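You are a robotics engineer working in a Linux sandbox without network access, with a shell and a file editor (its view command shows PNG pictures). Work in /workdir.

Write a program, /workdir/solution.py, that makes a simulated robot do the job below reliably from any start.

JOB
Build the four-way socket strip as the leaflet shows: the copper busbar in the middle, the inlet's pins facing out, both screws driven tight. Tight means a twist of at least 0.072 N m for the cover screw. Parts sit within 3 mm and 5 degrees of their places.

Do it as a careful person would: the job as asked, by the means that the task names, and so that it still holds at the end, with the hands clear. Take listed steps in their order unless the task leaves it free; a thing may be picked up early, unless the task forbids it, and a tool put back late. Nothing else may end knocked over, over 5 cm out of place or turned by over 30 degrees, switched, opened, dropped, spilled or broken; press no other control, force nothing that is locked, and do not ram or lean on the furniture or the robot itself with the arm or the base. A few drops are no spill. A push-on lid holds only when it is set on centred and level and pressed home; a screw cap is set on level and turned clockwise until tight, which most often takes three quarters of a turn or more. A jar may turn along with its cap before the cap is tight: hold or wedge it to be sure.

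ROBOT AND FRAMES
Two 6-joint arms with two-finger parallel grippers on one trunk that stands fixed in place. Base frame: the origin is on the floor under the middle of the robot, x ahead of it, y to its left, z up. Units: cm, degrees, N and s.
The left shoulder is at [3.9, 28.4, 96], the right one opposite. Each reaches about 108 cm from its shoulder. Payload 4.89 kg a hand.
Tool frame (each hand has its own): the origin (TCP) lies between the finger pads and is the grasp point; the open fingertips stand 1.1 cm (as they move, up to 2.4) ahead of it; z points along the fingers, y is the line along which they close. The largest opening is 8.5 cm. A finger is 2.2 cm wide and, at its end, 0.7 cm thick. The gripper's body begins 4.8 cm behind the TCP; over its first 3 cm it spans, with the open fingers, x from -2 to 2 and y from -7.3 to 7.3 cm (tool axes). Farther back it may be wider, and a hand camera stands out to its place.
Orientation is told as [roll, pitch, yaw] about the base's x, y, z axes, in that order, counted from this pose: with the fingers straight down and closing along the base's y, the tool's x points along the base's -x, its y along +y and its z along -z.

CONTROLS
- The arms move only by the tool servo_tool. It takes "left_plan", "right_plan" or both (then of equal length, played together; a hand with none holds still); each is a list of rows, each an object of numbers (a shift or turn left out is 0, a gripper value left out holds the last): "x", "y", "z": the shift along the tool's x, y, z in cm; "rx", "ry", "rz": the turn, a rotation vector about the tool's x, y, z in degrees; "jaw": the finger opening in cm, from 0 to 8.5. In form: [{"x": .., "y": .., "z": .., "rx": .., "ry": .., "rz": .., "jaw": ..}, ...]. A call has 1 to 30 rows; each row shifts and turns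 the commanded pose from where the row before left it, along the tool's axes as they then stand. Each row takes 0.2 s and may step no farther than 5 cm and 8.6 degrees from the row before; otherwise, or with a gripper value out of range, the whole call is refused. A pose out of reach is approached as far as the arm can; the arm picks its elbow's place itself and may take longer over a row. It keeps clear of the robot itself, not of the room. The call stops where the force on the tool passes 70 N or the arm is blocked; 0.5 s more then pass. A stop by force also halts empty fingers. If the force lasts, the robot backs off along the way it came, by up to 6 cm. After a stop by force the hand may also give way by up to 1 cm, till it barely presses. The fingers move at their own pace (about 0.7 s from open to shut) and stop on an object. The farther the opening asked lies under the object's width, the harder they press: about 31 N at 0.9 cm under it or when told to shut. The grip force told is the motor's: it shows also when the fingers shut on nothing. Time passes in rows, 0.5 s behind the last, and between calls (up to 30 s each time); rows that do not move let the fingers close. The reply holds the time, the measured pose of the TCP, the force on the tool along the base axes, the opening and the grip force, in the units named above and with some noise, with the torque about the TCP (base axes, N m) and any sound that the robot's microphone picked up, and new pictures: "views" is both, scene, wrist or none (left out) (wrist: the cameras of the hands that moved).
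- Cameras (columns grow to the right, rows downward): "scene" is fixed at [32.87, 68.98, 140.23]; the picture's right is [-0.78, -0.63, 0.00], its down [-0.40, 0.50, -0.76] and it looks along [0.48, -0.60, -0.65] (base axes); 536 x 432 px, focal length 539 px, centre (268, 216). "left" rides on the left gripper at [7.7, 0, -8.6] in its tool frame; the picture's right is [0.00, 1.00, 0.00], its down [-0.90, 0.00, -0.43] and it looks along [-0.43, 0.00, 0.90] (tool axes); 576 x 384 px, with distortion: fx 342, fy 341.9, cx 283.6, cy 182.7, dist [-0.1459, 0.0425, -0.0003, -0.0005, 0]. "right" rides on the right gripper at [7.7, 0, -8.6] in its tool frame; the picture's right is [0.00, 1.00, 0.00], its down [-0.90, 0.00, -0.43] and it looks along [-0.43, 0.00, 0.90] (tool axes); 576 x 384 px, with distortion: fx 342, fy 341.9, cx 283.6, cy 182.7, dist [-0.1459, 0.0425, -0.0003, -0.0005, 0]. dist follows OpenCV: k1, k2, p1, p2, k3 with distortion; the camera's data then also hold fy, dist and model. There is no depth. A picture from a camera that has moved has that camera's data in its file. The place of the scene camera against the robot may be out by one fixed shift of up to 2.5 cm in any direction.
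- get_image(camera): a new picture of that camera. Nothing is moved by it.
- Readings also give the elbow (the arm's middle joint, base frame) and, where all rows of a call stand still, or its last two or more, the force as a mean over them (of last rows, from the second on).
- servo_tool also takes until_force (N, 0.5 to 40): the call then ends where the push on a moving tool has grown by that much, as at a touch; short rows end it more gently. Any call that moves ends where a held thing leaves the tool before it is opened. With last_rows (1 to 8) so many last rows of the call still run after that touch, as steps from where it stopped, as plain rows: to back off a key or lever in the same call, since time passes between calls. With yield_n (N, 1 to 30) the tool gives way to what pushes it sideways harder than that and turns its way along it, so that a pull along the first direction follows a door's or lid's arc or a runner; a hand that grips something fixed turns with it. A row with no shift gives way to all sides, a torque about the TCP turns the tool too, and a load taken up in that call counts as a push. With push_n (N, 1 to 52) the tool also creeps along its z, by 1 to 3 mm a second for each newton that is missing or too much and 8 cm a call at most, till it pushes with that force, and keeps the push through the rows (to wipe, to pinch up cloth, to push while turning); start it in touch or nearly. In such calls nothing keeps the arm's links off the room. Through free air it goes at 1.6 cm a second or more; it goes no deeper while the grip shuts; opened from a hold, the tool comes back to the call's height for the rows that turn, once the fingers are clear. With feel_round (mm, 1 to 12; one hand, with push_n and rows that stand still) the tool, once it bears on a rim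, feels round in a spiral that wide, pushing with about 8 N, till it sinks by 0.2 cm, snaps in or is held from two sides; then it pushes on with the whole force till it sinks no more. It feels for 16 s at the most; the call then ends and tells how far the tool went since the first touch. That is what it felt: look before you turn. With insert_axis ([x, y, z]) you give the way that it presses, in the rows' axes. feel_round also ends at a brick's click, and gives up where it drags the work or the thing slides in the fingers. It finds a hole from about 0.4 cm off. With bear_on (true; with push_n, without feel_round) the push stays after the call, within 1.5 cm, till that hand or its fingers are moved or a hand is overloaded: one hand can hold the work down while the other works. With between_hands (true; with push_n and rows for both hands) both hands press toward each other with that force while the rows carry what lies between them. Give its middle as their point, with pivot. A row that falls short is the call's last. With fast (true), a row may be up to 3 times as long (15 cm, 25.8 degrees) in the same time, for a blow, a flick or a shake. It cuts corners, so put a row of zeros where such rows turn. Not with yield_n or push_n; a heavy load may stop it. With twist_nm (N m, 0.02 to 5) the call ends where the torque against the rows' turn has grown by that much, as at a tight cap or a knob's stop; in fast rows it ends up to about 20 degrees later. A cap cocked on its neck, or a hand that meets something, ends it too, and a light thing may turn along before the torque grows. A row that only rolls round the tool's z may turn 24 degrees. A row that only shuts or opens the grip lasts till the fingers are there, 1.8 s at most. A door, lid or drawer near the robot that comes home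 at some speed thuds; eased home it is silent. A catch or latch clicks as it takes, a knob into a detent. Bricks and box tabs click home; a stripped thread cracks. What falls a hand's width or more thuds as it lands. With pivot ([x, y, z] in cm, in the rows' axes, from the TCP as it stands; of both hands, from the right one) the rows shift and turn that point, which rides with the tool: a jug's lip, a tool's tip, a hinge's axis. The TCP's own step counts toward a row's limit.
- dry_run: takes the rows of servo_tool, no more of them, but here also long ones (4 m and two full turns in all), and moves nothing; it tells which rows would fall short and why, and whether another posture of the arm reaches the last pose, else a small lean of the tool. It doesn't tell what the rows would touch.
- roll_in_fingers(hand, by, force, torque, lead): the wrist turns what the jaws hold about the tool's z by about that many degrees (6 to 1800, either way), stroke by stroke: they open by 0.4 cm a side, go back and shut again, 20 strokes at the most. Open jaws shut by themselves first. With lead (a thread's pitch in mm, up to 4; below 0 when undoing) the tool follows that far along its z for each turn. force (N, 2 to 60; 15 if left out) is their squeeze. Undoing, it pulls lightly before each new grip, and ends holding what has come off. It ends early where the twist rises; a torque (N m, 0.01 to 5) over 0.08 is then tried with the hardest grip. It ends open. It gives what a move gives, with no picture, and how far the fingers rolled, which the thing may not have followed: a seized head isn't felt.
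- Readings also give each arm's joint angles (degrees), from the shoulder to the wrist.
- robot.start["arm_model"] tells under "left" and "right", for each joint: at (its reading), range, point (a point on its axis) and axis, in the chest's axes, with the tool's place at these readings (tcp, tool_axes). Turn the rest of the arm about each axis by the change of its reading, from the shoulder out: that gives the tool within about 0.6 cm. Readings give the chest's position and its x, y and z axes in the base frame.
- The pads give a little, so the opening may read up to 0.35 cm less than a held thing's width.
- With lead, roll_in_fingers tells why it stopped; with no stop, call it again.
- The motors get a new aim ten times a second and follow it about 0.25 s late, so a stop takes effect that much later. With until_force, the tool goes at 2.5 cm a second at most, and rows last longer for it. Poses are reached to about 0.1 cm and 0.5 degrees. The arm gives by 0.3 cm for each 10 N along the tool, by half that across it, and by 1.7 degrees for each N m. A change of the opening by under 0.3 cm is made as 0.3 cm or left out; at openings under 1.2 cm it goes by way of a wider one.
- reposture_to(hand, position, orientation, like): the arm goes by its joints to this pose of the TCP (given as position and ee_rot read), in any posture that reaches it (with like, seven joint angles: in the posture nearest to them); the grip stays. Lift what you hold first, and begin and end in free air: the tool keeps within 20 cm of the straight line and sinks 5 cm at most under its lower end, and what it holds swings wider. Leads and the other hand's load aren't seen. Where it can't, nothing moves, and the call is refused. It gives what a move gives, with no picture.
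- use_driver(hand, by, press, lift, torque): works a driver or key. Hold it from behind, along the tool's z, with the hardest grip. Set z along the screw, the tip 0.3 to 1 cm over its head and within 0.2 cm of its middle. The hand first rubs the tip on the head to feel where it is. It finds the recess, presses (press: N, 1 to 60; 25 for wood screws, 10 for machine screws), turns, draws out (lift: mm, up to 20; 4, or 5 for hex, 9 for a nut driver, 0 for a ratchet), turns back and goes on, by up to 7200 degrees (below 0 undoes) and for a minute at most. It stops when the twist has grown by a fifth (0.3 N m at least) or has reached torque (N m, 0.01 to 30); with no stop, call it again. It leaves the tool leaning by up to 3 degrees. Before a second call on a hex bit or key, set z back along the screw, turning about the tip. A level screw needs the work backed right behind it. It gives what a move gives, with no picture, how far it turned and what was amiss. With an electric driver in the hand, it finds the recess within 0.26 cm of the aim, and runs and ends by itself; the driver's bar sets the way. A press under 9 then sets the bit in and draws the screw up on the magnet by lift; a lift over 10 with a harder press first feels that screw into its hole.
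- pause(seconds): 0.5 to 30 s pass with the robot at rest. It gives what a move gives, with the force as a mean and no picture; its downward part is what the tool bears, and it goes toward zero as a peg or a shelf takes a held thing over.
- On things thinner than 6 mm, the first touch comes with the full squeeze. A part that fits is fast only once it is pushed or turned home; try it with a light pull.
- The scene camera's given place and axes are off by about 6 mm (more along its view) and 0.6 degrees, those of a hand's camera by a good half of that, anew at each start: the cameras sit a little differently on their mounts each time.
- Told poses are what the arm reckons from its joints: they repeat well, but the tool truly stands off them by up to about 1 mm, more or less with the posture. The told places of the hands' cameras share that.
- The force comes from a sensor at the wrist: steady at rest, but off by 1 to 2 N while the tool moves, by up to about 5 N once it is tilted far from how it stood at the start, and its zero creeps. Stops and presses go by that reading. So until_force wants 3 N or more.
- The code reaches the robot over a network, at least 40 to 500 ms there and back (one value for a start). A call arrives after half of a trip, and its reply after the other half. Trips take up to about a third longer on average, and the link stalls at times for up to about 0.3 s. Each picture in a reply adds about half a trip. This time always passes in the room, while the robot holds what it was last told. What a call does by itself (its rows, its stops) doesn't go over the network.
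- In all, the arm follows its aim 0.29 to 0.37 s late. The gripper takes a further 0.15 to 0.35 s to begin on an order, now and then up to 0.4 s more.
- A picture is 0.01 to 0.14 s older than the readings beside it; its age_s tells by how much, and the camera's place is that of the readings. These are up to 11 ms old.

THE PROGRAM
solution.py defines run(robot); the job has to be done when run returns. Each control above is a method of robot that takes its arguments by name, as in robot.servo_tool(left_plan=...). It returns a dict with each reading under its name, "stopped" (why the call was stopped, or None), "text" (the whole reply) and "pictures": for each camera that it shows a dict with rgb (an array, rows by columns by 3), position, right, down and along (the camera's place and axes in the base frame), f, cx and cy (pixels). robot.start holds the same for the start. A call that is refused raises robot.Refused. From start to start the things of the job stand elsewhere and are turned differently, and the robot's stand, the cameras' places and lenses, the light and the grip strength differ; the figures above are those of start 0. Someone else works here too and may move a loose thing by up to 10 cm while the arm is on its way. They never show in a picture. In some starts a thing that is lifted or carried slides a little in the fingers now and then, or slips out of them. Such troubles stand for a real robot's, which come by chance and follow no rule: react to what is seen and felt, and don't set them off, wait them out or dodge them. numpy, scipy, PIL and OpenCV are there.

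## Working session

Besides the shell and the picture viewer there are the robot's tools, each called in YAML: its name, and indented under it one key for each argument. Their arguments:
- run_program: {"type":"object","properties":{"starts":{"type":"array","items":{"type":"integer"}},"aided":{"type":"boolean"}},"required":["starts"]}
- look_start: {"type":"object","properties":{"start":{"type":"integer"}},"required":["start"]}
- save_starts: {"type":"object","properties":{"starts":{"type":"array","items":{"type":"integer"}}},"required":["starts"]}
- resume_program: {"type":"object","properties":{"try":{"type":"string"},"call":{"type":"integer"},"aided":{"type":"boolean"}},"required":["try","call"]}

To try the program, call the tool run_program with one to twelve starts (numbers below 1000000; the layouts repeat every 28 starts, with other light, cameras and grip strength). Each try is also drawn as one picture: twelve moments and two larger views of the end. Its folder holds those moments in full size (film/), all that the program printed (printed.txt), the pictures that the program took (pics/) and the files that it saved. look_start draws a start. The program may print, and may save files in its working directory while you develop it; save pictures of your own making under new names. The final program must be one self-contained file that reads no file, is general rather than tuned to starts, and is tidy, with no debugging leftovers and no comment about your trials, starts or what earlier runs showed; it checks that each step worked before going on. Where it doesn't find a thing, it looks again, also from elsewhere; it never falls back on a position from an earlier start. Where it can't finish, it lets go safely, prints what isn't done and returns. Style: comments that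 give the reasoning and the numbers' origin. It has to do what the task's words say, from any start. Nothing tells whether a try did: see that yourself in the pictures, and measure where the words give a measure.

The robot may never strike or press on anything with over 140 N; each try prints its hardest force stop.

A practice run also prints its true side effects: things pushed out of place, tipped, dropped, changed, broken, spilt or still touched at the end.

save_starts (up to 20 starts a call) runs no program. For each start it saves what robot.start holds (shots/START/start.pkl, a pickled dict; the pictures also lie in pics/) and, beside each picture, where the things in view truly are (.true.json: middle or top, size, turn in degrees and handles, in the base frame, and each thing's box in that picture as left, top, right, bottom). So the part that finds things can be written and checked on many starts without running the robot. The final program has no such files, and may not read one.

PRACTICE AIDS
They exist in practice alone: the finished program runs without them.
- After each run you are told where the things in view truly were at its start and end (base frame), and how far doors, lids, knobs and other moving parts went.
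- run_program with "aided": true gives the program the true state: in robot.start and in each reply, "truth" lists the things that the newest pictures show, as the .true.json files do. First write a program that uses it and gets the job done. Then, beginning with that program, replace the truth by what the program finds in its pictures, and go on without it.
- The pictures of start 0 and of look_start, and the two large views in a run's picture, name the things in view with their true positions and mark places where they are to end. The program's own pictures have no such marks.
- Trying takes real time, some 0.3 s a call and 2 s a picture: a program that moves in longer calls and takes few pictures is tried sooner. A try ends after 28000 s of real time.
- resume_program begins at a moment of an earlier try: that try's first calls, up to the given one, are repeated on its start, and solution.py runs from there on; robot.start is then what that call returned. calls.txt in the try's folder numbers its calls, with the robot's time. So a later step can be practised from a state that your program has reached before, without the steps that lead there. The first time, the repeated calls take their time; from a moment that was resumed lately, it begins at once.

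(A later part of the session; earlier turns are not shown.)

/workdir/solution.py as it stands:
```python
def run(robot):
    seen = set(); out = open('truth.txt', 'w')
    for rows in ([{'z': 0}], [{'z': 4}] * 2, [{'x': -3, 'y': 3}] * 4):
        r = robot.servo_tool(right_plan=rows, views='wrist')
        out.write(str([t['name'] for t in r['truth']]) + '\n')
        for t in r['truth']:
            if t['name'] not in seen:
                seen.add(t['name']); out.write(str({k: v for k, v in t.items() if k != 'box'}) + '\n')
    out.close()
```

```bash
cd /workdir && wc -l src/*.py && cat dev/build.sh && cat src/10_geometry.py src/20_shapes.py
```

```text
   93 src/10_geometry.py
  143 src/20_shapes.py
  103 src/30_kinds.py
  303 src/40_views.py
  157 src/50_hands.py
  217 src/60_bench.py
  100 src/70_grasps.py
  224 src/80_worker.py
  268 src/90_job.py
 1608 total
#!/bin/bash
# dev/build.sh [run step]: builds solution.py with dev logging; with arguments, for resuming at that step
cd /workdir; cat src/*.py dev/devtail.py > solution.py
if [ -n "$1" ]; then sed -i "s/^RESUME = None/RESUME = ('$1', $2)/" solution.py; grep "=== step $2\$" runs/$1/log.txt; fi
if [ -n "$3" ]; then sed -i "s/^STOP = 99/STOP = $3/" solution.py; fi
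python3 -m py_compile solution.py; date
import functools
import itertools
import math
from typing import NamedTuple

import cv2
import numpy as np
from scipy import ndimage
from scipy.spatial import ConvexHull
from scipy.spatial.transform import Rotation

# ---------------------------------------------------------------------------------------------
# Poses: 4 x 4 matrices, lengths in cm, angles in degrees
# ---------------------------------------------------------------------------------------------

AXES = X, Y, UP = np.eye(3)
FINGERS_DOWN = np.diag([-1.0, 1.0, -1.0, 1.0])  # the tool's axes at roll = pitch = yaw = 0


def pose(shift=(0, 0, 0), turn=(0, 0, 0)):
    """The pose with this origin and this rotation vector."""
    T = np.eye(4)
    T[:3, :3] = cv2.Rodrigues(np.radians(np.array(turn, float)))[0]
    T[:3, 3] = shift
    return T


def flat(x, y, z, yaw=0.0):
    return pose((x, y, z), (0, 0, yaw))


def framed(x, y, z, origin):
    """The pose with these axes, made exactly square."""
    T = pose(origin)
    left, _, right = np.linalg.svd(np.c_[x, y, z])
    T[:3, :3] = left @ right
    return T


def inverse(T):
    undone = np.eye(4)
    undone[:3, :3] = T[:3, :3].T
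    undone[:3, 3] = -T[:3, :3].T @ T[:3, 3]
    return undone


def apply(T, points):
    return np.asarray(points, float) @ T[:3, :3].T + T[:3, 3]


def shifted(T, by):
    """T moved along the axes of the frame that it is given in."""
    return pose(by) @ T


def raised(T, by):
    return shifted(T, by * UP)


def turned(T, turn, about):
    """T turned by a rotation vector about a point, both in the frame that it is given in."""
    return pose(about, turn) @ pose(-np.asarray(about)) @ T


def rotvec(T):
    return Rotation.from_matrix(T[:3, :3]).as_rotvec(degrees=True)


def yaw_of(T):
    return math.degrees(math.atan2(T[1, 0], T[0, 0]))


def wrap(angle, period=360.0):
    return (angle + period / 2) % period - period / 2


def length(v):
    return np.linalg.norm(v, axis=-1)


def unit(v):
    v = np.asarray(v, float)
    return v / np.maximum(length(v), 1e-9)[..., None]


def angle_between(a, b):
    return math.degrees(math.acos(np.clip(unit(a) @ unit(b), -1, 1)))


def turn_between(a, b):
    """The shortest rotation vector that takes direction a to direction b."""
    axis = np.cross(a, b)
    return angle_between(a, b) * (unit(axis) if length(axis) > 1e-6 else X)


# ---------------------------------------------------------------------------------------------
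# Colours
# ---------------------------------------------------------------------------------------------

# A colour is told relative to the bench's green mat around it, which cancels the light and the
# camera's cast: (log red/green, log blue/green, log brightness). Each paint is a line through
# this space, measured from faces in shadow to faces in glare, and a tolerance of its hue.
PAINTS = {
    "mat": (0.07, [(0, 0, -0.7), (0, 0, 0.1), (0.04, 0.02, 0.3)]),
    "black": (0.09, [(0, 0, -1.0), (-0.05, -0.02, -1.5), (0.07, 0.05, -1.9), (0.1, 0.05, -1.1), (0.35, 0.16, -0.9),
                     (0.35, 0.16, -0.1)]),
    "grey": (0.06, [(0.25, 0.15, -0.7), (0.31, 0.2, -0.2), (0.32, 0.18, 0.6)]),
    "white": (0.07, [(0.22, 0.12, -0.1), (0.33, 0.16, 0.6), (0.33, 0.14, 1.2)]),
    "steel": (0.07, [(0.2, 0.09, -0.5), (0.25, 0.12, 0.2), (0.33, 0.15, 0.8)]),
    "cream": (0.06, [(0.3, -0.05, -0.3), (0.35, -0.03, 0.2), (0.44, 0.01, 0.65), (0.41, 0.03, 1.0)]),
    "brass": (0.11, [(0.85, -1.15, -1.1), (0.75, -0.75, -0.7), (0.35, -0.65, -0.6), (0.55, -0.45, 0.2),
                     (0.4, -0.27, 0.8)]),
    "copper": (0.10, [(1.2, -0.6, -1.1), (0.68, -0.43, -0.9), (0.95, -0.3, -0.1), (0.72, -0.15, 0.3),
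                      (0.6, -0.12, 0.7)]),
    "wood": (0.10, [(0.6, -0.5, -1.5), (0.95, -0.3, -0.7), (0.75, -0.14, -0.2), (0.62, -0.04, 0.05),
                    (0.6, -0.12, -0.5), (0.65, -0.2, -1.0)]),
    "red": (0.15, [(1.9, 0, -1.4), (1.4, -0.04, -0.8), (1.8, 0.05, -0.2), (1.3, 0.11, 0.25), (1.0, 0.1, 0.45)]),
    "orange": (0.12, [(1.0, -1.4, -0.6), (0.91, -1.15, 0.15), (0.85, -0.7, 0.45), (0.75, -0.42, 0.65)]),
    "yellow": (0.15, [(0.62, -2.0, -0.9), (0.62, -1.7, -0.1), (0.55, -0.7, 0.55)]),
    "blue": (0.14, [(-0.45, 0.62, -1.1), (-0.45, 0.65, -0.5), (-0.2, 0.62, 0.15), (0, 0.52, 0.5)]),
    "green": (0.12, [(-0.95, -0.53, -1.1), (-0.85, -0.52, -0.55), (-0.5, -0.38, -0.05), (-0.3, -0.25, 0.2)]),
}
PAINT_NUMBER = {name: number for number, name in enumerate(PAINTS)}
COLOUR_LOW, COLOUR_STEP, COLOUR_CELLS = np.array([-1.3, -2.2, -2.0]), np.array([0.04, 0.04, 0.1]), (88, 80, 34)


def paint_table():
    """How well each cell of the colour space goes with each paint, from 0 to 1."""
    cells = COLOUR_LOW + COLOUR_STEP * np.indices(COLOUR_CELLS).reshape(3, -1).T
    table = []
    for hue_tolerance, line in PAINTS.values():
        scale = 1 / np.array([hue_tolerance, hue_tolerance, 0.15])
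        nearest = np.inf
        for a, b in zip(line * scale, line[1:] * scale):
            along = np.clip((cells * scale - a) @ (b - a) / length(b - a) ** 2, 0, 1)
            nearest = np.minimum(nearest, length(cells * scale - a - along[:, None] * (b - a)))
        table.append(1 / (1 + (nearest / 1.6) ** 4))
    return np.array(table, np.float32)


PAINT_TABLE = paint_table()


# ---------------------------------------------------------------------------------------------
# Shapes, built of upright prisms
# ---------------------------------------------------------------------------------------------


def oblong(sx, sy, x=0.0, y=0.0):
    return np.array([[-sx, -sy], [sx, -sy], [sx, sy], [-sx, sy]]) / 2 + (x, y)


def disc(diameter, x=0.0, y=0.0, corners=20):
    angle = (np.arange(corners) + 0.5) * 2 * np.pi / corners
    return diameter / 2 * np.c_[np.cos(angle), np.sin(angle)] + (x, y)


def sides(outline):
    """Start, end and outward normal of each side of an anticlockwise outline."""
    ends = np.roll(outline, -1, axis=0)
    along = unit(ends - outline)
    return list(zip(outline, ends, np.c_[along[:, 1], -along[:, 0], np.zeros(len(along))]))


class Solid:
    """A body of prisms, each (outline, height of foot, height of top, ...)."""

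    def __init__(self, prisms):
        self.planes, self.corners = [], []
        for outline, foot, top, *_ in prisms:
            normals = np.array([normal for _, _, normal in sides(outline)])
            self.planes.append((np.vstack([normals, UP, -UP]),
                                np.r_[(normals[:, :2] * outline).sum(1), top, -foot]))
            self.corners.append(np.array([[*corner, z] for z in (foot, top) for corner in outline]))
        self.hull = np.vstack(self.corners)
        self.middle = (self.hull.min(0) + self.hull.max(0)) / 2
        self.radius = length(self.hull - self.middle).max()

    def contains(self, points):
        return np.any([(points @ normals.T < offsets).all(1) for normals, offsets in self.planes], axis=0)

    def hides(self, points, eye):
        """Which lines of sight from `points` to `eye` pass through the body."""
        hidden = np.zeros(len(points), bool)
        sight = unit(eye - points)
        near = np.flatnonzero(length(np.cross(self.middle - points, sight)) < self.radius)
        for normals, offsets in self.planes if len(near) else ():
            gap = offsets - 0.02 - points[near] @ normals.T
            rate = (eye - points[near]) @ normals.T + 1e-12
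            enter = np.where(rate < 0, gap / rate, 0).max(1)
            leave = np.where(rate > 0, gap / rate, 1).min(1)
            hidden[near] |= np.maximum(enter, 0) < np.minimum(leave, 1)
        return hidden


class Shape(Solid):
    """A painted body with points along its edges. A hole is (outline, height of its rim)."""

    SPACING = 0.1
    ROUNDING = 0.07  # radius of the moulded edges

    def __init__(self, prisms, holes=()):
        super().__init__(prisms)
        edges = []
        for outline, foot, top, paint in prisms:
            walls = sides(outline)
            for k, (a, b, out) in enumerate(walls):
                edges += self._edge([*a, top], [*b, top], out, UP, paint)
                edges += self._edge([*a, foot], [*b, foot], out, -UP, paint)
                edges += self._edge([*a, foot], [*a, top], out, walls[k - 1][2], paint, smooth=len(walls) > 8)
        for outline, rim in holes:
            for a, b, out in sides(outline):
                edges += self._edge([*a, rim], [*b, rim], UP, UP, prisms[0][3], brighter=out)
        edges = np.array(edges)
        points, _, face1, face2 = np.split(edges[:, :12], 4, axis=1)
        # Where two prisms join, an edge of one is no edge of the whole.
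        edges = edges[~self.contains(points + 0.02 * face1 - 0.01 * face2)
                      & ~self.contains(points + 0.02 * face2 - 0.01 * face1)]
        self.points, self.tangents, self.face1, self.face2, self.brighter = np.split(edges[:, :15], 5, axis=1)
        self.smooth, self.paint = edges[:, 15] > 0, edges[:, 16].astype(int)
        self.rank = np.arange(len(edges)) * 0.618034 % 1  # thins the points out evenly from afar

    def _edge(self, a, b, face1, face2, paint, smooth=False, brighter=(0, 0, 0)):
        a, b = np.array(a, float), np.array(b, float)
        count = max(1, round(length(b - a) / self.SPACING))
        rest = np.r_[unit(b - a), face1, face2, brighter, smooth, PAINT_NUMBER[paint]]
        return [np.r_[a + (k + 0.5) / count * (b - a), rest] for k in range(count)]

    def facing(self, eye, share):
        """That share of the edge points which face `eye`, and which of them lie on an outline."""
        sight = eye - self.points
        front1, front2 = (sight * self.face1).sum(1) > 0, (sight * self.face2).sum(1) > 0
        outline = front1 != front2
        index = np.flatnonzero(np.where(self.smooth, outline, front1 | front2) & (self.rank < share))
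        index = index[~self.hides(self.points[index], eye)]
        return index, outline[index]
```

```bash
cd /workdir && cat src/30_kinds.py src/40_views.py
```

```text
# ---------------------------------------------------------------------------------------------
# The things of the job. Sizes were measured in close-up pictures; the origin is the middle of
# the foot, and x runs along the strip, away from the inlet.
# ---------------------------------------------------------------------------------------------


def handle(size, x, z, yaw=0):
    """A box by which a thing may be gripped: its pose, in which y is the closing line, and size."""
    return flat(x, 0, z, yaw), np.array(size, float)


class Kind(Shape):
    """A sort of thing.

    period:  the turn about its z after which it is the same again
    lies_on: the sides on which it can lie, the usual one first
    handles: where it may be gripped, best first; by default its first prism, either way
    """

    def __init__(self, name, prisms, holes=(), period=180, lies_on=(-UP,), handles=None):
        super().__init__(prisms, holes)
        self.name, self.period = name, period
        self.paints = sorted({PAINT_NUMBER[paint] for _, _, top, paint in prisms if top >= prisms[0][2]})
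        sx, sy, sz = np.ptp(self.corners[0], axis=0)
        self.handles = handles or [handle((sx, sy, sz), 0, sz / 2), handle((sy, sx, sz), 0, sz / 2, 90)]
        self.rests = [self._resting_on(side) for side in lies_on]

    def alike(self, T):
        """All poses in which it looks as it does at T."""
        return [T @ flat(0, 0, 0, yaw) for yaw in range(0, 360, self.period)]

    def _resting_on(self, side):
        """Its pose over the origin when it lies on the stable face nearest to that side."""
        faces = ConvexHull(self.hull).equations
        depth = faces[:, :3] @ self.middle + faces[:, 3]
        under = self.middle - depth[:, None] * faces[:, :3]
        stable = faces[(under @ faces[:, :3].T + faces[:, 3] < 0.02).all(1), :3]
        T = pose(turn=turn_between(stable[np.argmax(stable @ side)], -UP))
        return shifted(T, -np.r_[apply(T, self.middle)[:2], apply(T, self.hull)[:, 2].min()])


SOCKETS = (-1.8, 2.6, 7.0, 11.4)
SCREW_HOLES = (-6.2, 14.8)
RACK_GROOVES = (-3.6, 0, 3.6)
PLATE_TOP, POCKET_FLOOR, RECESS_FLOOR = 1.0, 0.4, 2.0
COVER_SEAT, STRIP_TOP = 0.7, 3.7
BLOCK_FLOOR, BLOCK_TOP = 0.8, 5.2
SCREW_LENGTH = 2.3
FOOT_OR_SIDE = (-UP, X, Y)
COVER_HOLES = ([oblong(2.3, 3.08, -9.2), disc(0.86, -12.2, -1.3), disc(0.92, -6.2, -1.7)]
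               + [disc(0.52, x) for x in SCREW_HOLES]
               + [oblong(0.77, 0.28, x, y) for x in SOCKETS for y in (-1.1, 0, 1.1)])

BASE = Kind(
    "base", [(oblong(32, 5.4), 0, PLATE_TOP, "grey")] + [(disc(1.2, x), PLATE_TOP, 3.4, "grey") for x in SCREW_HOLES],
    [(outline, PLATE_TOP) for outline in
     [oblong(1.66, 2.86, -15), oblong(1.46, 1.26, -12.2, 1.3), oblong(1.46, 1.66, -12.2, -1.3),
      oblong(2.26, 3.06, -9.2), disc(1.26, -6.2, -1.7)]
     + [oblong(14.26, 0.66, 4.8, y) for y in (-1.4, 0, 1.4)]
     + [oblong(3.06, 0.36, x, y) for x in SOCKETS for y in (-2.2, 2.2)]]
    + [(disc(0.44, x), 3.4) for x in SCREW_HOLES],
    period=360, handles=[handle((3, 5.4, 1), x, 0.5) for x in (0, -3, 3, -6, 6)])
COPPER, BRASS = [Kind(
    f"{metal} busbar",
    [(oblong(14.2, 0.22), 0, 1.6, metal)] + [(oblong(1, 0.6, x), 0, 1.6, metal) for x in (-6.6, -2.2, 2.2, 6.6)],
    lies_on=(-UP, Y), handles=[handle((2.4, 0.22, 1.6), x, 0.8) for x in (0, -4.4, 4.4)])
    for metal in ("copper", "brass")]
INSERT = Kind(
    "insert", [(oblong(4, 4.7), 1.8, 2.3, "black")] + [(oblong(3, 0.3, 0, y), 0, 1.8, "black") for y in (-2.2, 2.2)],
    [(oblong(2.66, 3.06), 2.3)] + [(oblong(0.7, 0.22, 0, y), RECESS_FLOOR) for y in (-1.1, 0, 1.1)],
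    lies_on=(*FOOT_OR_SIDE, UP), handles=[handle((3, 4.7, 2.3), 0, 1.15), handle((4.7, 4, 0.5), 0, 2.05, 90)])
SHUTTER = Kind("shutter", [(oblong(2.6, 3), 0, 0.95, "red")], lies_on=FOOT_OR_SIDE)
SURGE_BLOCK = Kind("surge block", [(oblong(1.4, 1.2), 0, 2.2, "blue")], lies_on=FOOT_OR_SIDE)
CUTOUT = Kind("cutout", [(oblong(1.4, 1.6), 0, 2.6, "cream"), (disc(0.7), 2.6, 3.7, "red")], lies_on=FOOT_OR_SIDE)
LENS = Kind("pilot lens", [(disc(1.2), 0, 2.3, "green"), (disc(0.76), 2.3, 3.5, "green")], period=18, lies_on=(-UP, X),
            handles=[handle((1.2, 1.2, 2.3), 0, 1.15, yaw) for yaw in range(0, 180, 18)])
ROCKER = Kind("rocker", [(oblong(2.2, 3), 0, 3.1, "black"), (oblong(1.7, 2.5), 3.1, 3.8, "orange")],
              lies_on=(*FOOT_OR_SIDE, UP))
INLET = Kind(  # its pins are on the -x face, and its three brass tabs on top lie toward +x
    "inlet", [(oblong(1.6, 2.8), 0, 2.4, "black")] + [(oblong(0.5, 0.2, 0.35, y), 2.4, 2.45, "brass")
                                                     for y in (-0.75, 0, 0.75)],
    period=360, lies_on=(*FOOT_OR_SIDE, -X, -Y, UP))
COVER = Kind("cover", [(oblong(32.5, 5.9), 0, 3, "white")], [(outline, 3) for outline in COVER_HOLES], period=360,
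             lies_on=(-UP, Y, -Y, UP), handles=[handle((3, 5.9, 3), x, 1.5) for x in (0, -4, 4, -8, 8)])
STRIP = Kind(  # the base with its cover on
    "strip", [(oblong(32.5, 5.9), COVER_SEAT, STRIP_TOP, "white"), (oblong(32, 5.4), 0, COVER_SEAT, "grey"),
              (oblong(1.7, 2.5, -9.2), STRIP_TOP, 4.2, "orange"), (disc(0.7, -12.2, -1.3), STRIP_TOP, 4.1, "red"),
              (disc(0.76, -6.2, -1.7), STRIP_TOP, 3.9, "green")],
    [(outline, STRIP_TOP) for outline in COVER_HOLES], period=360)
SCREW = Kind(  # the origin is its tip
    "screw", [(disc(0.7), 2, SCREW_LENGTH, "steel"), (disc(0.4), 0, 2, "steel")], period=18, lies_on=(X,),
    handles=[handle((0.7, 0.7, 0.3), 0, 2.15)])
DRIVER = Kind(  # the origin is its tip
    "screwdriver", [(disc(2.56, corners=6), 8.7, 14.1, "yellow"), (disc(1.9), 6.9, 8.1, "black"),
                    (disc(0.5), 0.3, 6.9, "steel")],
    period=60, lies_on=(X,),
    handles=[handle((1.3, 2.22, 5.4), 0, 11.4, yaw) for yaw in (30, 90, 150)] + [handle((0.6, 2.56, 5.4), 0, 11.4)])
DRIVER_BLOCK = Kind("screwdriver's block", [(oblong(6.8, 6.8), 0, BLOCK_TOP, "wood")], [(disc(0.56), BLOCK_TOP)],
                    period=90)
SCREW_BLOCK = Kind("screw block", [(oblong(9, 5), 0, 1.2, "wood")], [(disc(0.45, x), 1.2) for x in (-2.25, 2.25)])
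RACK = Kind("busbar rack", [(oblong(16.5, 10), 0, 1, "wood")], [(oblong(14.3, 0.66, 0, y), 1) for y in RACK_GROOVES])


# ---------------------------------------------------------------------------------------------
# Seeing: models are laid over the hand cameras' pictures and pulled onto the edges there
# ---------------------------------------------------------------------------------------------

# Spreads (shifts, then turns) by which a fit may move a thing.
ON_BENCH = (1, 1, 0.005, 0.01, 0.01, 20)
ANY_HEIGHT = (1, 1, 0.5, 0.01, 0.01, 20)
ANY_POSE = (1, 1, 1, 15, 15, 20)


def tip_reach(opening):
    """How far the fingertips stand ahead of the TCP; they swing on links 5.7 cm long."""
    return 2.4 - 5.7 + math.sqrt(5.7 ** 2 - ((opening - 1.3) / 2) ** 2)


def finger_boxes(opening, margin=0.0):
    """Pads, their backings, knuckles and links in the tool frame, as the other hand sees them."""
    tip = tip_reach(opening)
    boxes = [(2.2, 0, 0.7, 3.75, 0), (1.6, 0.7, 1.35, 3.75, 0.55), (3, 0, 3.3, 6, 3.7), (4, 1, 3.9, 11, 5.6)]
    return [(oblong(width + 2 * margin, outer - inner + 2 * margin, 0, side * (opening + inner + outer) / 2),
             tip - back - margin, tip - front + margin)
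            for width, inner, outer, back, front in boxes for side in (-1, 1)]


def told_camera(picture):
    return framed(picture["right"], picture["down"], picture["along"], picture["position"])


class View:
    """A picture of a hand's camera."""

    def __init__(self, picture, hand):
        self.picture, self.hand = picture, hand
        self.told = told_camera(picture)
        self.tool = self.told @ inverse(hand.told_mount) @ hand.offset
        self.fingers = Solid(finger_boxes(hand.opening + 0.3, 0.15) + [(oblong(4.4, 9), -9, -4.4)])
        self.image = cv2.GaussianBlur(picture["rgb"].astype(np.float32), (0, 0), 0.7)
        self.height, self.width = self.image.shape[:2]
        self.colours = self._colour_cells()

    def _colour_cells(self):
        red, green, blue = np.moveaxis(np.log(self.image + 8), 2, 0)
        colour = np.dstack([red - green, blue - green, (red + green + blue) / 3])
        mat = (colour[..., 0] < -0.2) & (colour[..., 1] < 0.1) & (green > 3.6)
        usual = np.median(colour[mat], axis=0) if mat.sum() > 500 else np.array([-0.35, -0.14, 4.5])
        mat &= (np.abs(colour - usual) < (0.15, 0.1, 0.8)).all(2)
        # Shadows and glare change slowly over the bench, so the mat's brightness is taken locally.
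        sums = cv2.blur(np.dstack([mat * (colour[..., 2] - usual[2]), mat]), (121, 121))
        colour -= usual
        colour[..., 2] -= sums[..., 0] / (sums[..., 1] + 0.02)
        cell = np.round((colour - COLOUR_LOW) / COLOUR_STEP).astype(int)
        return np.ravel_multi_index(np.moveaxis(cell, 2, 0), COLOUR_CELLS, mode="clip").astype(np.int32)

    @property
    def camera(self):
        return self.told @ self.hand.mount_error

    def pixels(self, points):
        seen = apply(inverse(self.camera), points)
        x, y = np.moveaxis(seen[..., :2] / np.maximum(seen[..., 2:], 0.1), -1, 0)
        k1, k2, p1, p2, k3 = self.picture["dist"]
        r = np.minimum(x * x + y * y, 2.0)  # the lens model only holds as far as the corners
        radial = 1 + r * (k1 + r * (k2 + r * k3))
        u = x * radial + 2 * p1 * x * y + p2 * (r + 2 * x * x)
        v = y * radial + 2 * p2 * x * y + p1 * (r + 2 * y * y)
        return np.stack([self.picture["f"] * u + self.picture["cx"], self.picture["fy"] * v + self.picture["cy"]], -1)

    def shows(self, points, others=()):
        """Which points lie in the picture with neither the fingers nor `others` in front."""
        pixels = self.pixels(points)
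        shown = ((pixels > 4) & (pixels < (self.width - 5, self.height - 5))).all(1)
        for solid, T in [(self.fingers, self.tool), *others]:
            back = inverse(T)
            shown[shown] = ~solid.hides(apply(back, points[shown]), apply(back, self.camera[:3, 3]))
        return shown

    def covered_by(self, others):
        """Mask of the pixels that belong to these things, with a seam of 2 pixels."""
        mask = np.zeros((self.height, self.width), np.uint8)
        for solid, T in others:
            for corners in solid.corners:
                a, b = np.split(apply(T, corners), 2)
                for part in np.linspace(0, 0.75, 4):  # in pieces, since the lens bends long edges
                    ring = np.vstack([c + share * (np.roll(c, 1, 0) - c) for c in (a, b) for share in (part, part + 0.25)])
                    cv2.fillConvexPoly(mask, cv2.convexHull(np.round(self.pixels(ring)).astype(np.int32)), 1)
        return cv2.dilate(mask, np.ones((5, 5), np.uint8)) > 0

    def paint_at(self, pixels, paint):
        u, v = np.moveaxis(np.round(pixels).astype(int), -1, 0)
        return PAINT_TABLE[paint, self.colours[np.clip(v, 0, self.height - 1), np.clip(u, 0, self.width - 1)]]


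class Edges:
    """The edge points of a shape that one view shows, about three pixels apart."""

    def __init__(self, view, shape, T, others=()):
        self.view, self.shape = view, shape
        eye = apply(inverse(T), view.camera[:3, 3])
        self.pixels_per_cm = view.picture["f"] / length(eye - shape.middle)
        index, outline = shape.facing(eye, self.pixels_per_cm * shape.SPACING / 2.5)
        shown = view.shows(apply(T, shape.points[index]), others)
        self.index, self.outline = index[shown], outline[shown]

    def match(self, T, reach, by_paint=False):
        """Seeks each point's edge up to `reach` pixels across it.

        By paint, only the outline is sought, as the place where the thing's colour ends: that is
        coarse, but is not led astray by other edges. Returns the points, the pixels that each moves
        across its edge per cm of shift, the pixels that it has to move, and how sure that is.
        """
        view, shape, index = self.view, self.shape, self.index
        points = apply(T, shape.points[index])
        at = view.pixels(points)
        rates = np.stack([view.pixels(points + 0.01 * axis) - at for axis in AXES], -1) / 0.01 @ T[:3, :3]
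        along = unit(np.einsum("npk,nk->np", rates, shape.tangents[index]))
        across = np.c_[-along[:, 1], along[:, 0]]
        rate = np.einsum("npk,np->nk", rates, across)
        outward = np.where(self.outline[:, None], (shape.face1 + shape.face2)[index], shape.brighter[index])
        side = np.sign((rate * outward).sum(1))[:, None]
        # A rounded edge's outline lies inside that of a sharp one.
        inset = sum(np.abs((rate * face[index]).sum(1)) for face in (shape.face1, shape.face2)) - length(rate)
        at = at - (shape.ROUNDING * inset * (self.outline & ~shape.smooth[index]))[:, None] * side * across
        steps = np.arange(-reach - 1, reach + 1.1, 0.5)
        lines = at[:, None] + steps[:, None] * across[:, None]
        lines = np.stack([lines + k * along[:, None] for k in (-1, 0, 1)]).astype(np.float32)
        paint = shape.paint[index, None]
        self.painted = view.paint_at(at[:, None] - side[..., None] * across[:, None] * [[0.8], [1.6], [2.6]], paint).max(1)
        if by_paint:
            profile = ndimage.gaussian_filter1d(view.paint_at(lines, paint).mean(0), 1.5, axis=1)
            slope = np.maximum(-side * (profile[:, 2:] - profile[:, :-2]), 0) * self.outline[:, None] * 50
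        else:
            profile = sum(cv2.remap(view.image, line, None, cv2.INTER_CUBIC) for line in lines) / 3
            change = profile[:, 2:] - profile[:, :-2]
            hole = (side != 0) & ~self.outline[:, None]  # a hole is darker than its rim
            slope = np.where(hole, np.maximum(side * change.sum(2) / math.sqrt(3), 0), length(change))
        before, slope, after, steps = slope[:, :-2], slope[:, 1:-1], slope[:, 2:], steps[2:-2]
        peak = (slope >= before) & (slope > after)
        best = np.arange(len(index)), np.argmax(peak * np.sqrt(slope) * np.exp(-0.5 * (steps / reach) ** 2), axis=1)
        between = 0.5 * (before - after)[best] / np.minimum((before - 2 * slope + after)[best], -1e-6)
        sure = peak[best] * np.clip((slope[best] - 2) / 8, 0, 1)  # the grain makes slopes of about 2
        return points, rate @ T[:3, :3].T, steps[best[1]] + 0.5 * np.clip(between, -1, 1), sure


def pose_rates(points, rate, frame):
    """Pixels per cm and per degree when the points shift and turn in the given frame."""
    turn = np.radians(np.cross(points - frame[:3, 3], rate))
    return np.hstack([rate @ frame[:3, :3], turn @ frame[:3, :3]])


def robust_step(rates, misses, sure, reach, spread, so_far, worth=150):
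    """Least squares that discounts stray edges and holds the sum of the steps to `spread`."""
    stiffness = 1 / np.square(spread)
    sure = sure * min(1, worth / len(sure))  # neighbouring points err alike, so more tell no more
    step = np.zeros(len(spread))
    for _ in range(5):
        weight = sure / (1 + ((misses - rates @ step) / (0.25 * reach)) ** 2)
        step = np.linalg.solve(rates.T @ (rates * weight[:, None]) + np.diag(stiffness),
                               rates.T @ (weight * misses) - stiffness * so_far)
    return step


def fit(shape, T, views, spread=ON_BENCH, others=(), doubt=0.0, frame=None):
    """The pose near T in which the shape lies on the pictures' edges, and how well, from 0 to 1.

    `doubt` is how many cm T may be off. `spread` is told in `frame`, or about the shape's middle.
    """
    frame = pose(apply(T, shape.middle)) if frame is None else frame
    rounds = [(doubt * share, True) for share in (1, 1, 0.6, 0.4) if doubt]
    rounds += [(0.15, False), (0.1, False), (0, False), (0, False)]
    so_far, edges = np.zeros(6), []
    for number, (slack, by_paint) in enumerate(rounds):
        if number % 2 == 0:
            edges = [e for e in (Edges(view, shape, T, others) for view in views) if len(e.index) > 8]
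        if not edges:
            return T, 0.0
        reach = max(2, min(25, round(slack * max(e.pixels_per_cm for e in edges))))
        points, rate, misses, sure = map(np.concatenate, zip(*[e.match(T, reach, by_paint) for e in edges]))
        step = robust_step(pose_rates(points, rate, frame), misses, sure, reach, spread, so_far)
        T = frame @ pose(step[:3], step[3:]) @ inverse(frame) @ T
        frame = frame @ pose(step[:3])
        so_far += step
    outline = np.concatenate([e.outline for e in edges])
    found = sure / (1 + (misses / np.maximum(0.9, 0.045 * length(rate))) ** 4)
    painted = np.concatenate([e.painted for e in edges])
    return T, float(np.average(np.where(outline, found * painted, found), weights=np.where(outline, 1, 0.5)))


def tabs_in_place(T, views):
    """The inlet's pose, turned round if its brass tabs show at the other end of its top."""
    def shine(T):
        tabs = apply(T, [corners.mean(0) for corners in INLET.corners[1:]])
        return sum(view.paint_at(view.pixels(tabs), PAINT_NUMBER["brass"]) @ view.shows(tabs) for view in views)

    return max(T, T @ flat(0, 0, 0, 180), key=shine) if T[2, 2] > 0.9 else T


def calibrate(hand, shape, T, views):
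    """Sets the error of the camera's mount so that all views put the shape in one place.

    The arm errs by up to 1 mm with its posture, so each view may shift the shape by that much.
    Returns the place and the share of edges that agree to within a pixel.
    """
    spread = (1, 1, 0.001, 0.01, 0.01, 5) + (0.5, 0.5, 0.8, 0.6, 0.6, 0.6) + (0.15,) * 3 * len(views)
    so_far = np.zeros(len(spread))
    for reach, by_paint in [(25, True), (20, True), (12, True), (8, True), (5, False), (3, False)] + 3 * [(2, False)]:
        matches = []
        for view, own, shift in zip(views, np.eye(len(views)), so_far[12:].reshape(-1, 3)):
            edges = Edges(view, shape, shifted(T, shift))
            if len(edges.index) > 8:
                points, rate, misses, sure = edges.match(shifted(T, shift), reach, by_paint)
                rates = [pose_rates(points, rate, T), -pose_rates(points, rate, view.camera), np.kron(own, rate)]
                matches.append((np.hstack(rates), misses, sure))
        rates, misses, sure = map(np.concatenate, zip(*matches))
        step = robust_step(rates, misses, sure, reach, spread, so_far, 900)
        T = T @ pose(step[:3], step[3:6])
        hand.mount_error = hand.mount_error @ pose(step[6:9], step[9:12])
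        so_far += step
    return T, float(np.mean(sure * (np.abs(misses) < 1)))


def find_fingers(views):
    """By how much the wide open fingers stand off the told tool, in its axes.

    Each fingertip turns a light strip toward the camera, 0.51 by 3.41 cm, whose edges are sought.
    """
    view, across, along = views[0], 8.52 / 2 + np.array([0.15, 0.66]), tip_reach(8.52) - np.array([3.72, 0.31])
    edges = ([(1.1, side * y, z) for side in (-1, 1) for y in across for z in np.linspace(*along, 14)[1:-1]],
             [(1.1, side * y, z) for side in (-1, 1) for y in np.linspace(*across, 8)[1:-1] for z in along])
    slopes = [sum(np.sqrt(length(cv2.Sobel(view.image, -1, *order))) for view in views) for order in ((1, 0), (0, 1))]
    best = np.zeros(3)
    for step in (0.04, 0.01):
        shifts = best + step * np.array([*itertools.product(range(-7, 8), repeat=3)])
        places = [view.pixels(apply(view.tool, points + shifts[:, None])).astype(np.float32) for points in edges]
        best = shifts[np.argmax(sum(cv2.remap(slope, at, None, cv2.INTER_CUBIC).mean(1)
                                    for slope, at in zip(slopes, places)))]
    return best


def grid_over(area, cell):
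    return np.stack(np.meshgrid(np.arange(*area[0], cell), np.arange(*area[1], cell), indexing="ij"), -1)


def paint_signs(views, points, paints, others):
    """Each view's sign of these paints at a grid of points; NaN where it shows `others` or nothing."""
    flat_points = points.reshape(-1, 3)
    signs = np.full((len(views), len(flat_points)), np.nan, np.float32)
    for sign, view in zip(signs, views):
        shown = view.shows(flat_points)
        pixels = view.pixels(flat_points[shown])
        covered = view.covered_by(others)[tuple(np.round(pixels[:, ::-1].T).astype(int))]
        sign[shown] = np.where(covered, np.nan, np.max([view.paint_at(pixels, paint) for paint in paints], axis=0))
    return signs.reshape(-1, *points.shape[:-1])


def likely_places(kind, rest, views, area, floor, others, count):
    """Poses at which the bench, seen from above, shows a patch of that kind's size and colour.

    `floor` gives the height under points, and NaN where nothing can lie.
    """
    size = np.ptp(apply(rest, kind.hull), axis=0)[:2]
    cell = 0.2 if size.min() < 1.5 else 0.3 if size.min() < 5 else 0.5
    grid = grid_over(area, cell)
    level = apply(rest, kind.corners[0])[:, 2].max()
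    signs = paint_signs(views, np.dstack([grid, np.nan_to_num(floor(grid)) + level - 0.1]), kind.paints, others)
    # What lies at another height shows at other places from view to view, hence the least sign.
    mean = np.nansum(signs, 0) / np.maximum(np.isfinite(signs).sum(0), 1)
    patch = (mean + np.nan_to_num(np.fmin.reduce(signs))).astype(np.float32) / 2
    half = int(length(size) / 2 / cell) + 4
    offsets = cell * np.stack(np.mgrid[-half:half + 1, -half:half + 1], -1)
    yaws = np.linspace(0, 180, max(6, int(3 * size.max())), endpoint=False)
    answers = []
    for yaw in yaws:
        outside = (np.abs(offsets @ flat(0, 0, 0, yaw)[:2, :2]) - size / 2).max(2) / cell
        inner, rim = np.clip(0.5 - outside, 0, 1), (outside > 1) & (outside < 3.5)
        answers.append(cv2.filter2D(patch, -1, inner / inner.sum() - 0.7 * rim / rim.sum()))
    answer = np.max(answers, 0) * np.isfinite(floor(grid))
    places = []
    while len(places) < count and answer.max() > 0.08:
        peak = np.unravel_index(np.argmax(answer), answer.shape)
        places.append(flat(*grid[peak], floor(grid[peak]), yaws[np.argmax([a[peak] for a in answers])]))
        answer[(np.abs((grid - grid[peak]) @ places[-1][:2, :2]) < 0.6 * size + 0.6).all(2)] = 0
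    return places


def search(kind, rests, views, area, floor, others, count, spread=ON_BENCH):
    """Fits of that kind at its `count` likeliest places for each way to lie, as (quality, pose).

    Unless it is sought on the bench only, just the things of its own colour are masked.
    """
    masked = [(other, T) for other, T in others if spread is ON_BENCH or set(other.paints) & set(kind.paints)]
    fits = []
    for rest in rests:
        size = np.ptp(apply(rest, kind.hull), axis=0)[:2]
        period = kind.period if abs(rest[2, 2]) > 0.9 else 360
        step = 180 if size.max() > 1.7 * size.min() else 45
        for place in likely_places(kind, rest, views, area, floor, masked, count):
            near = sorted((view for view in views if view.shows(apply(place, [0.5 * UP]), others)[0]),
                          key=lambda view: length(view.camera[:3, 3] - place[:3, 3]))[:3]
            for yaw in range(0, period, step):
                fits.append(fit(kind, place @ flat(0, 0, 0, yaw) @ rest, near, spread, others, doubt=0.8)[::-1])
    return fits
```

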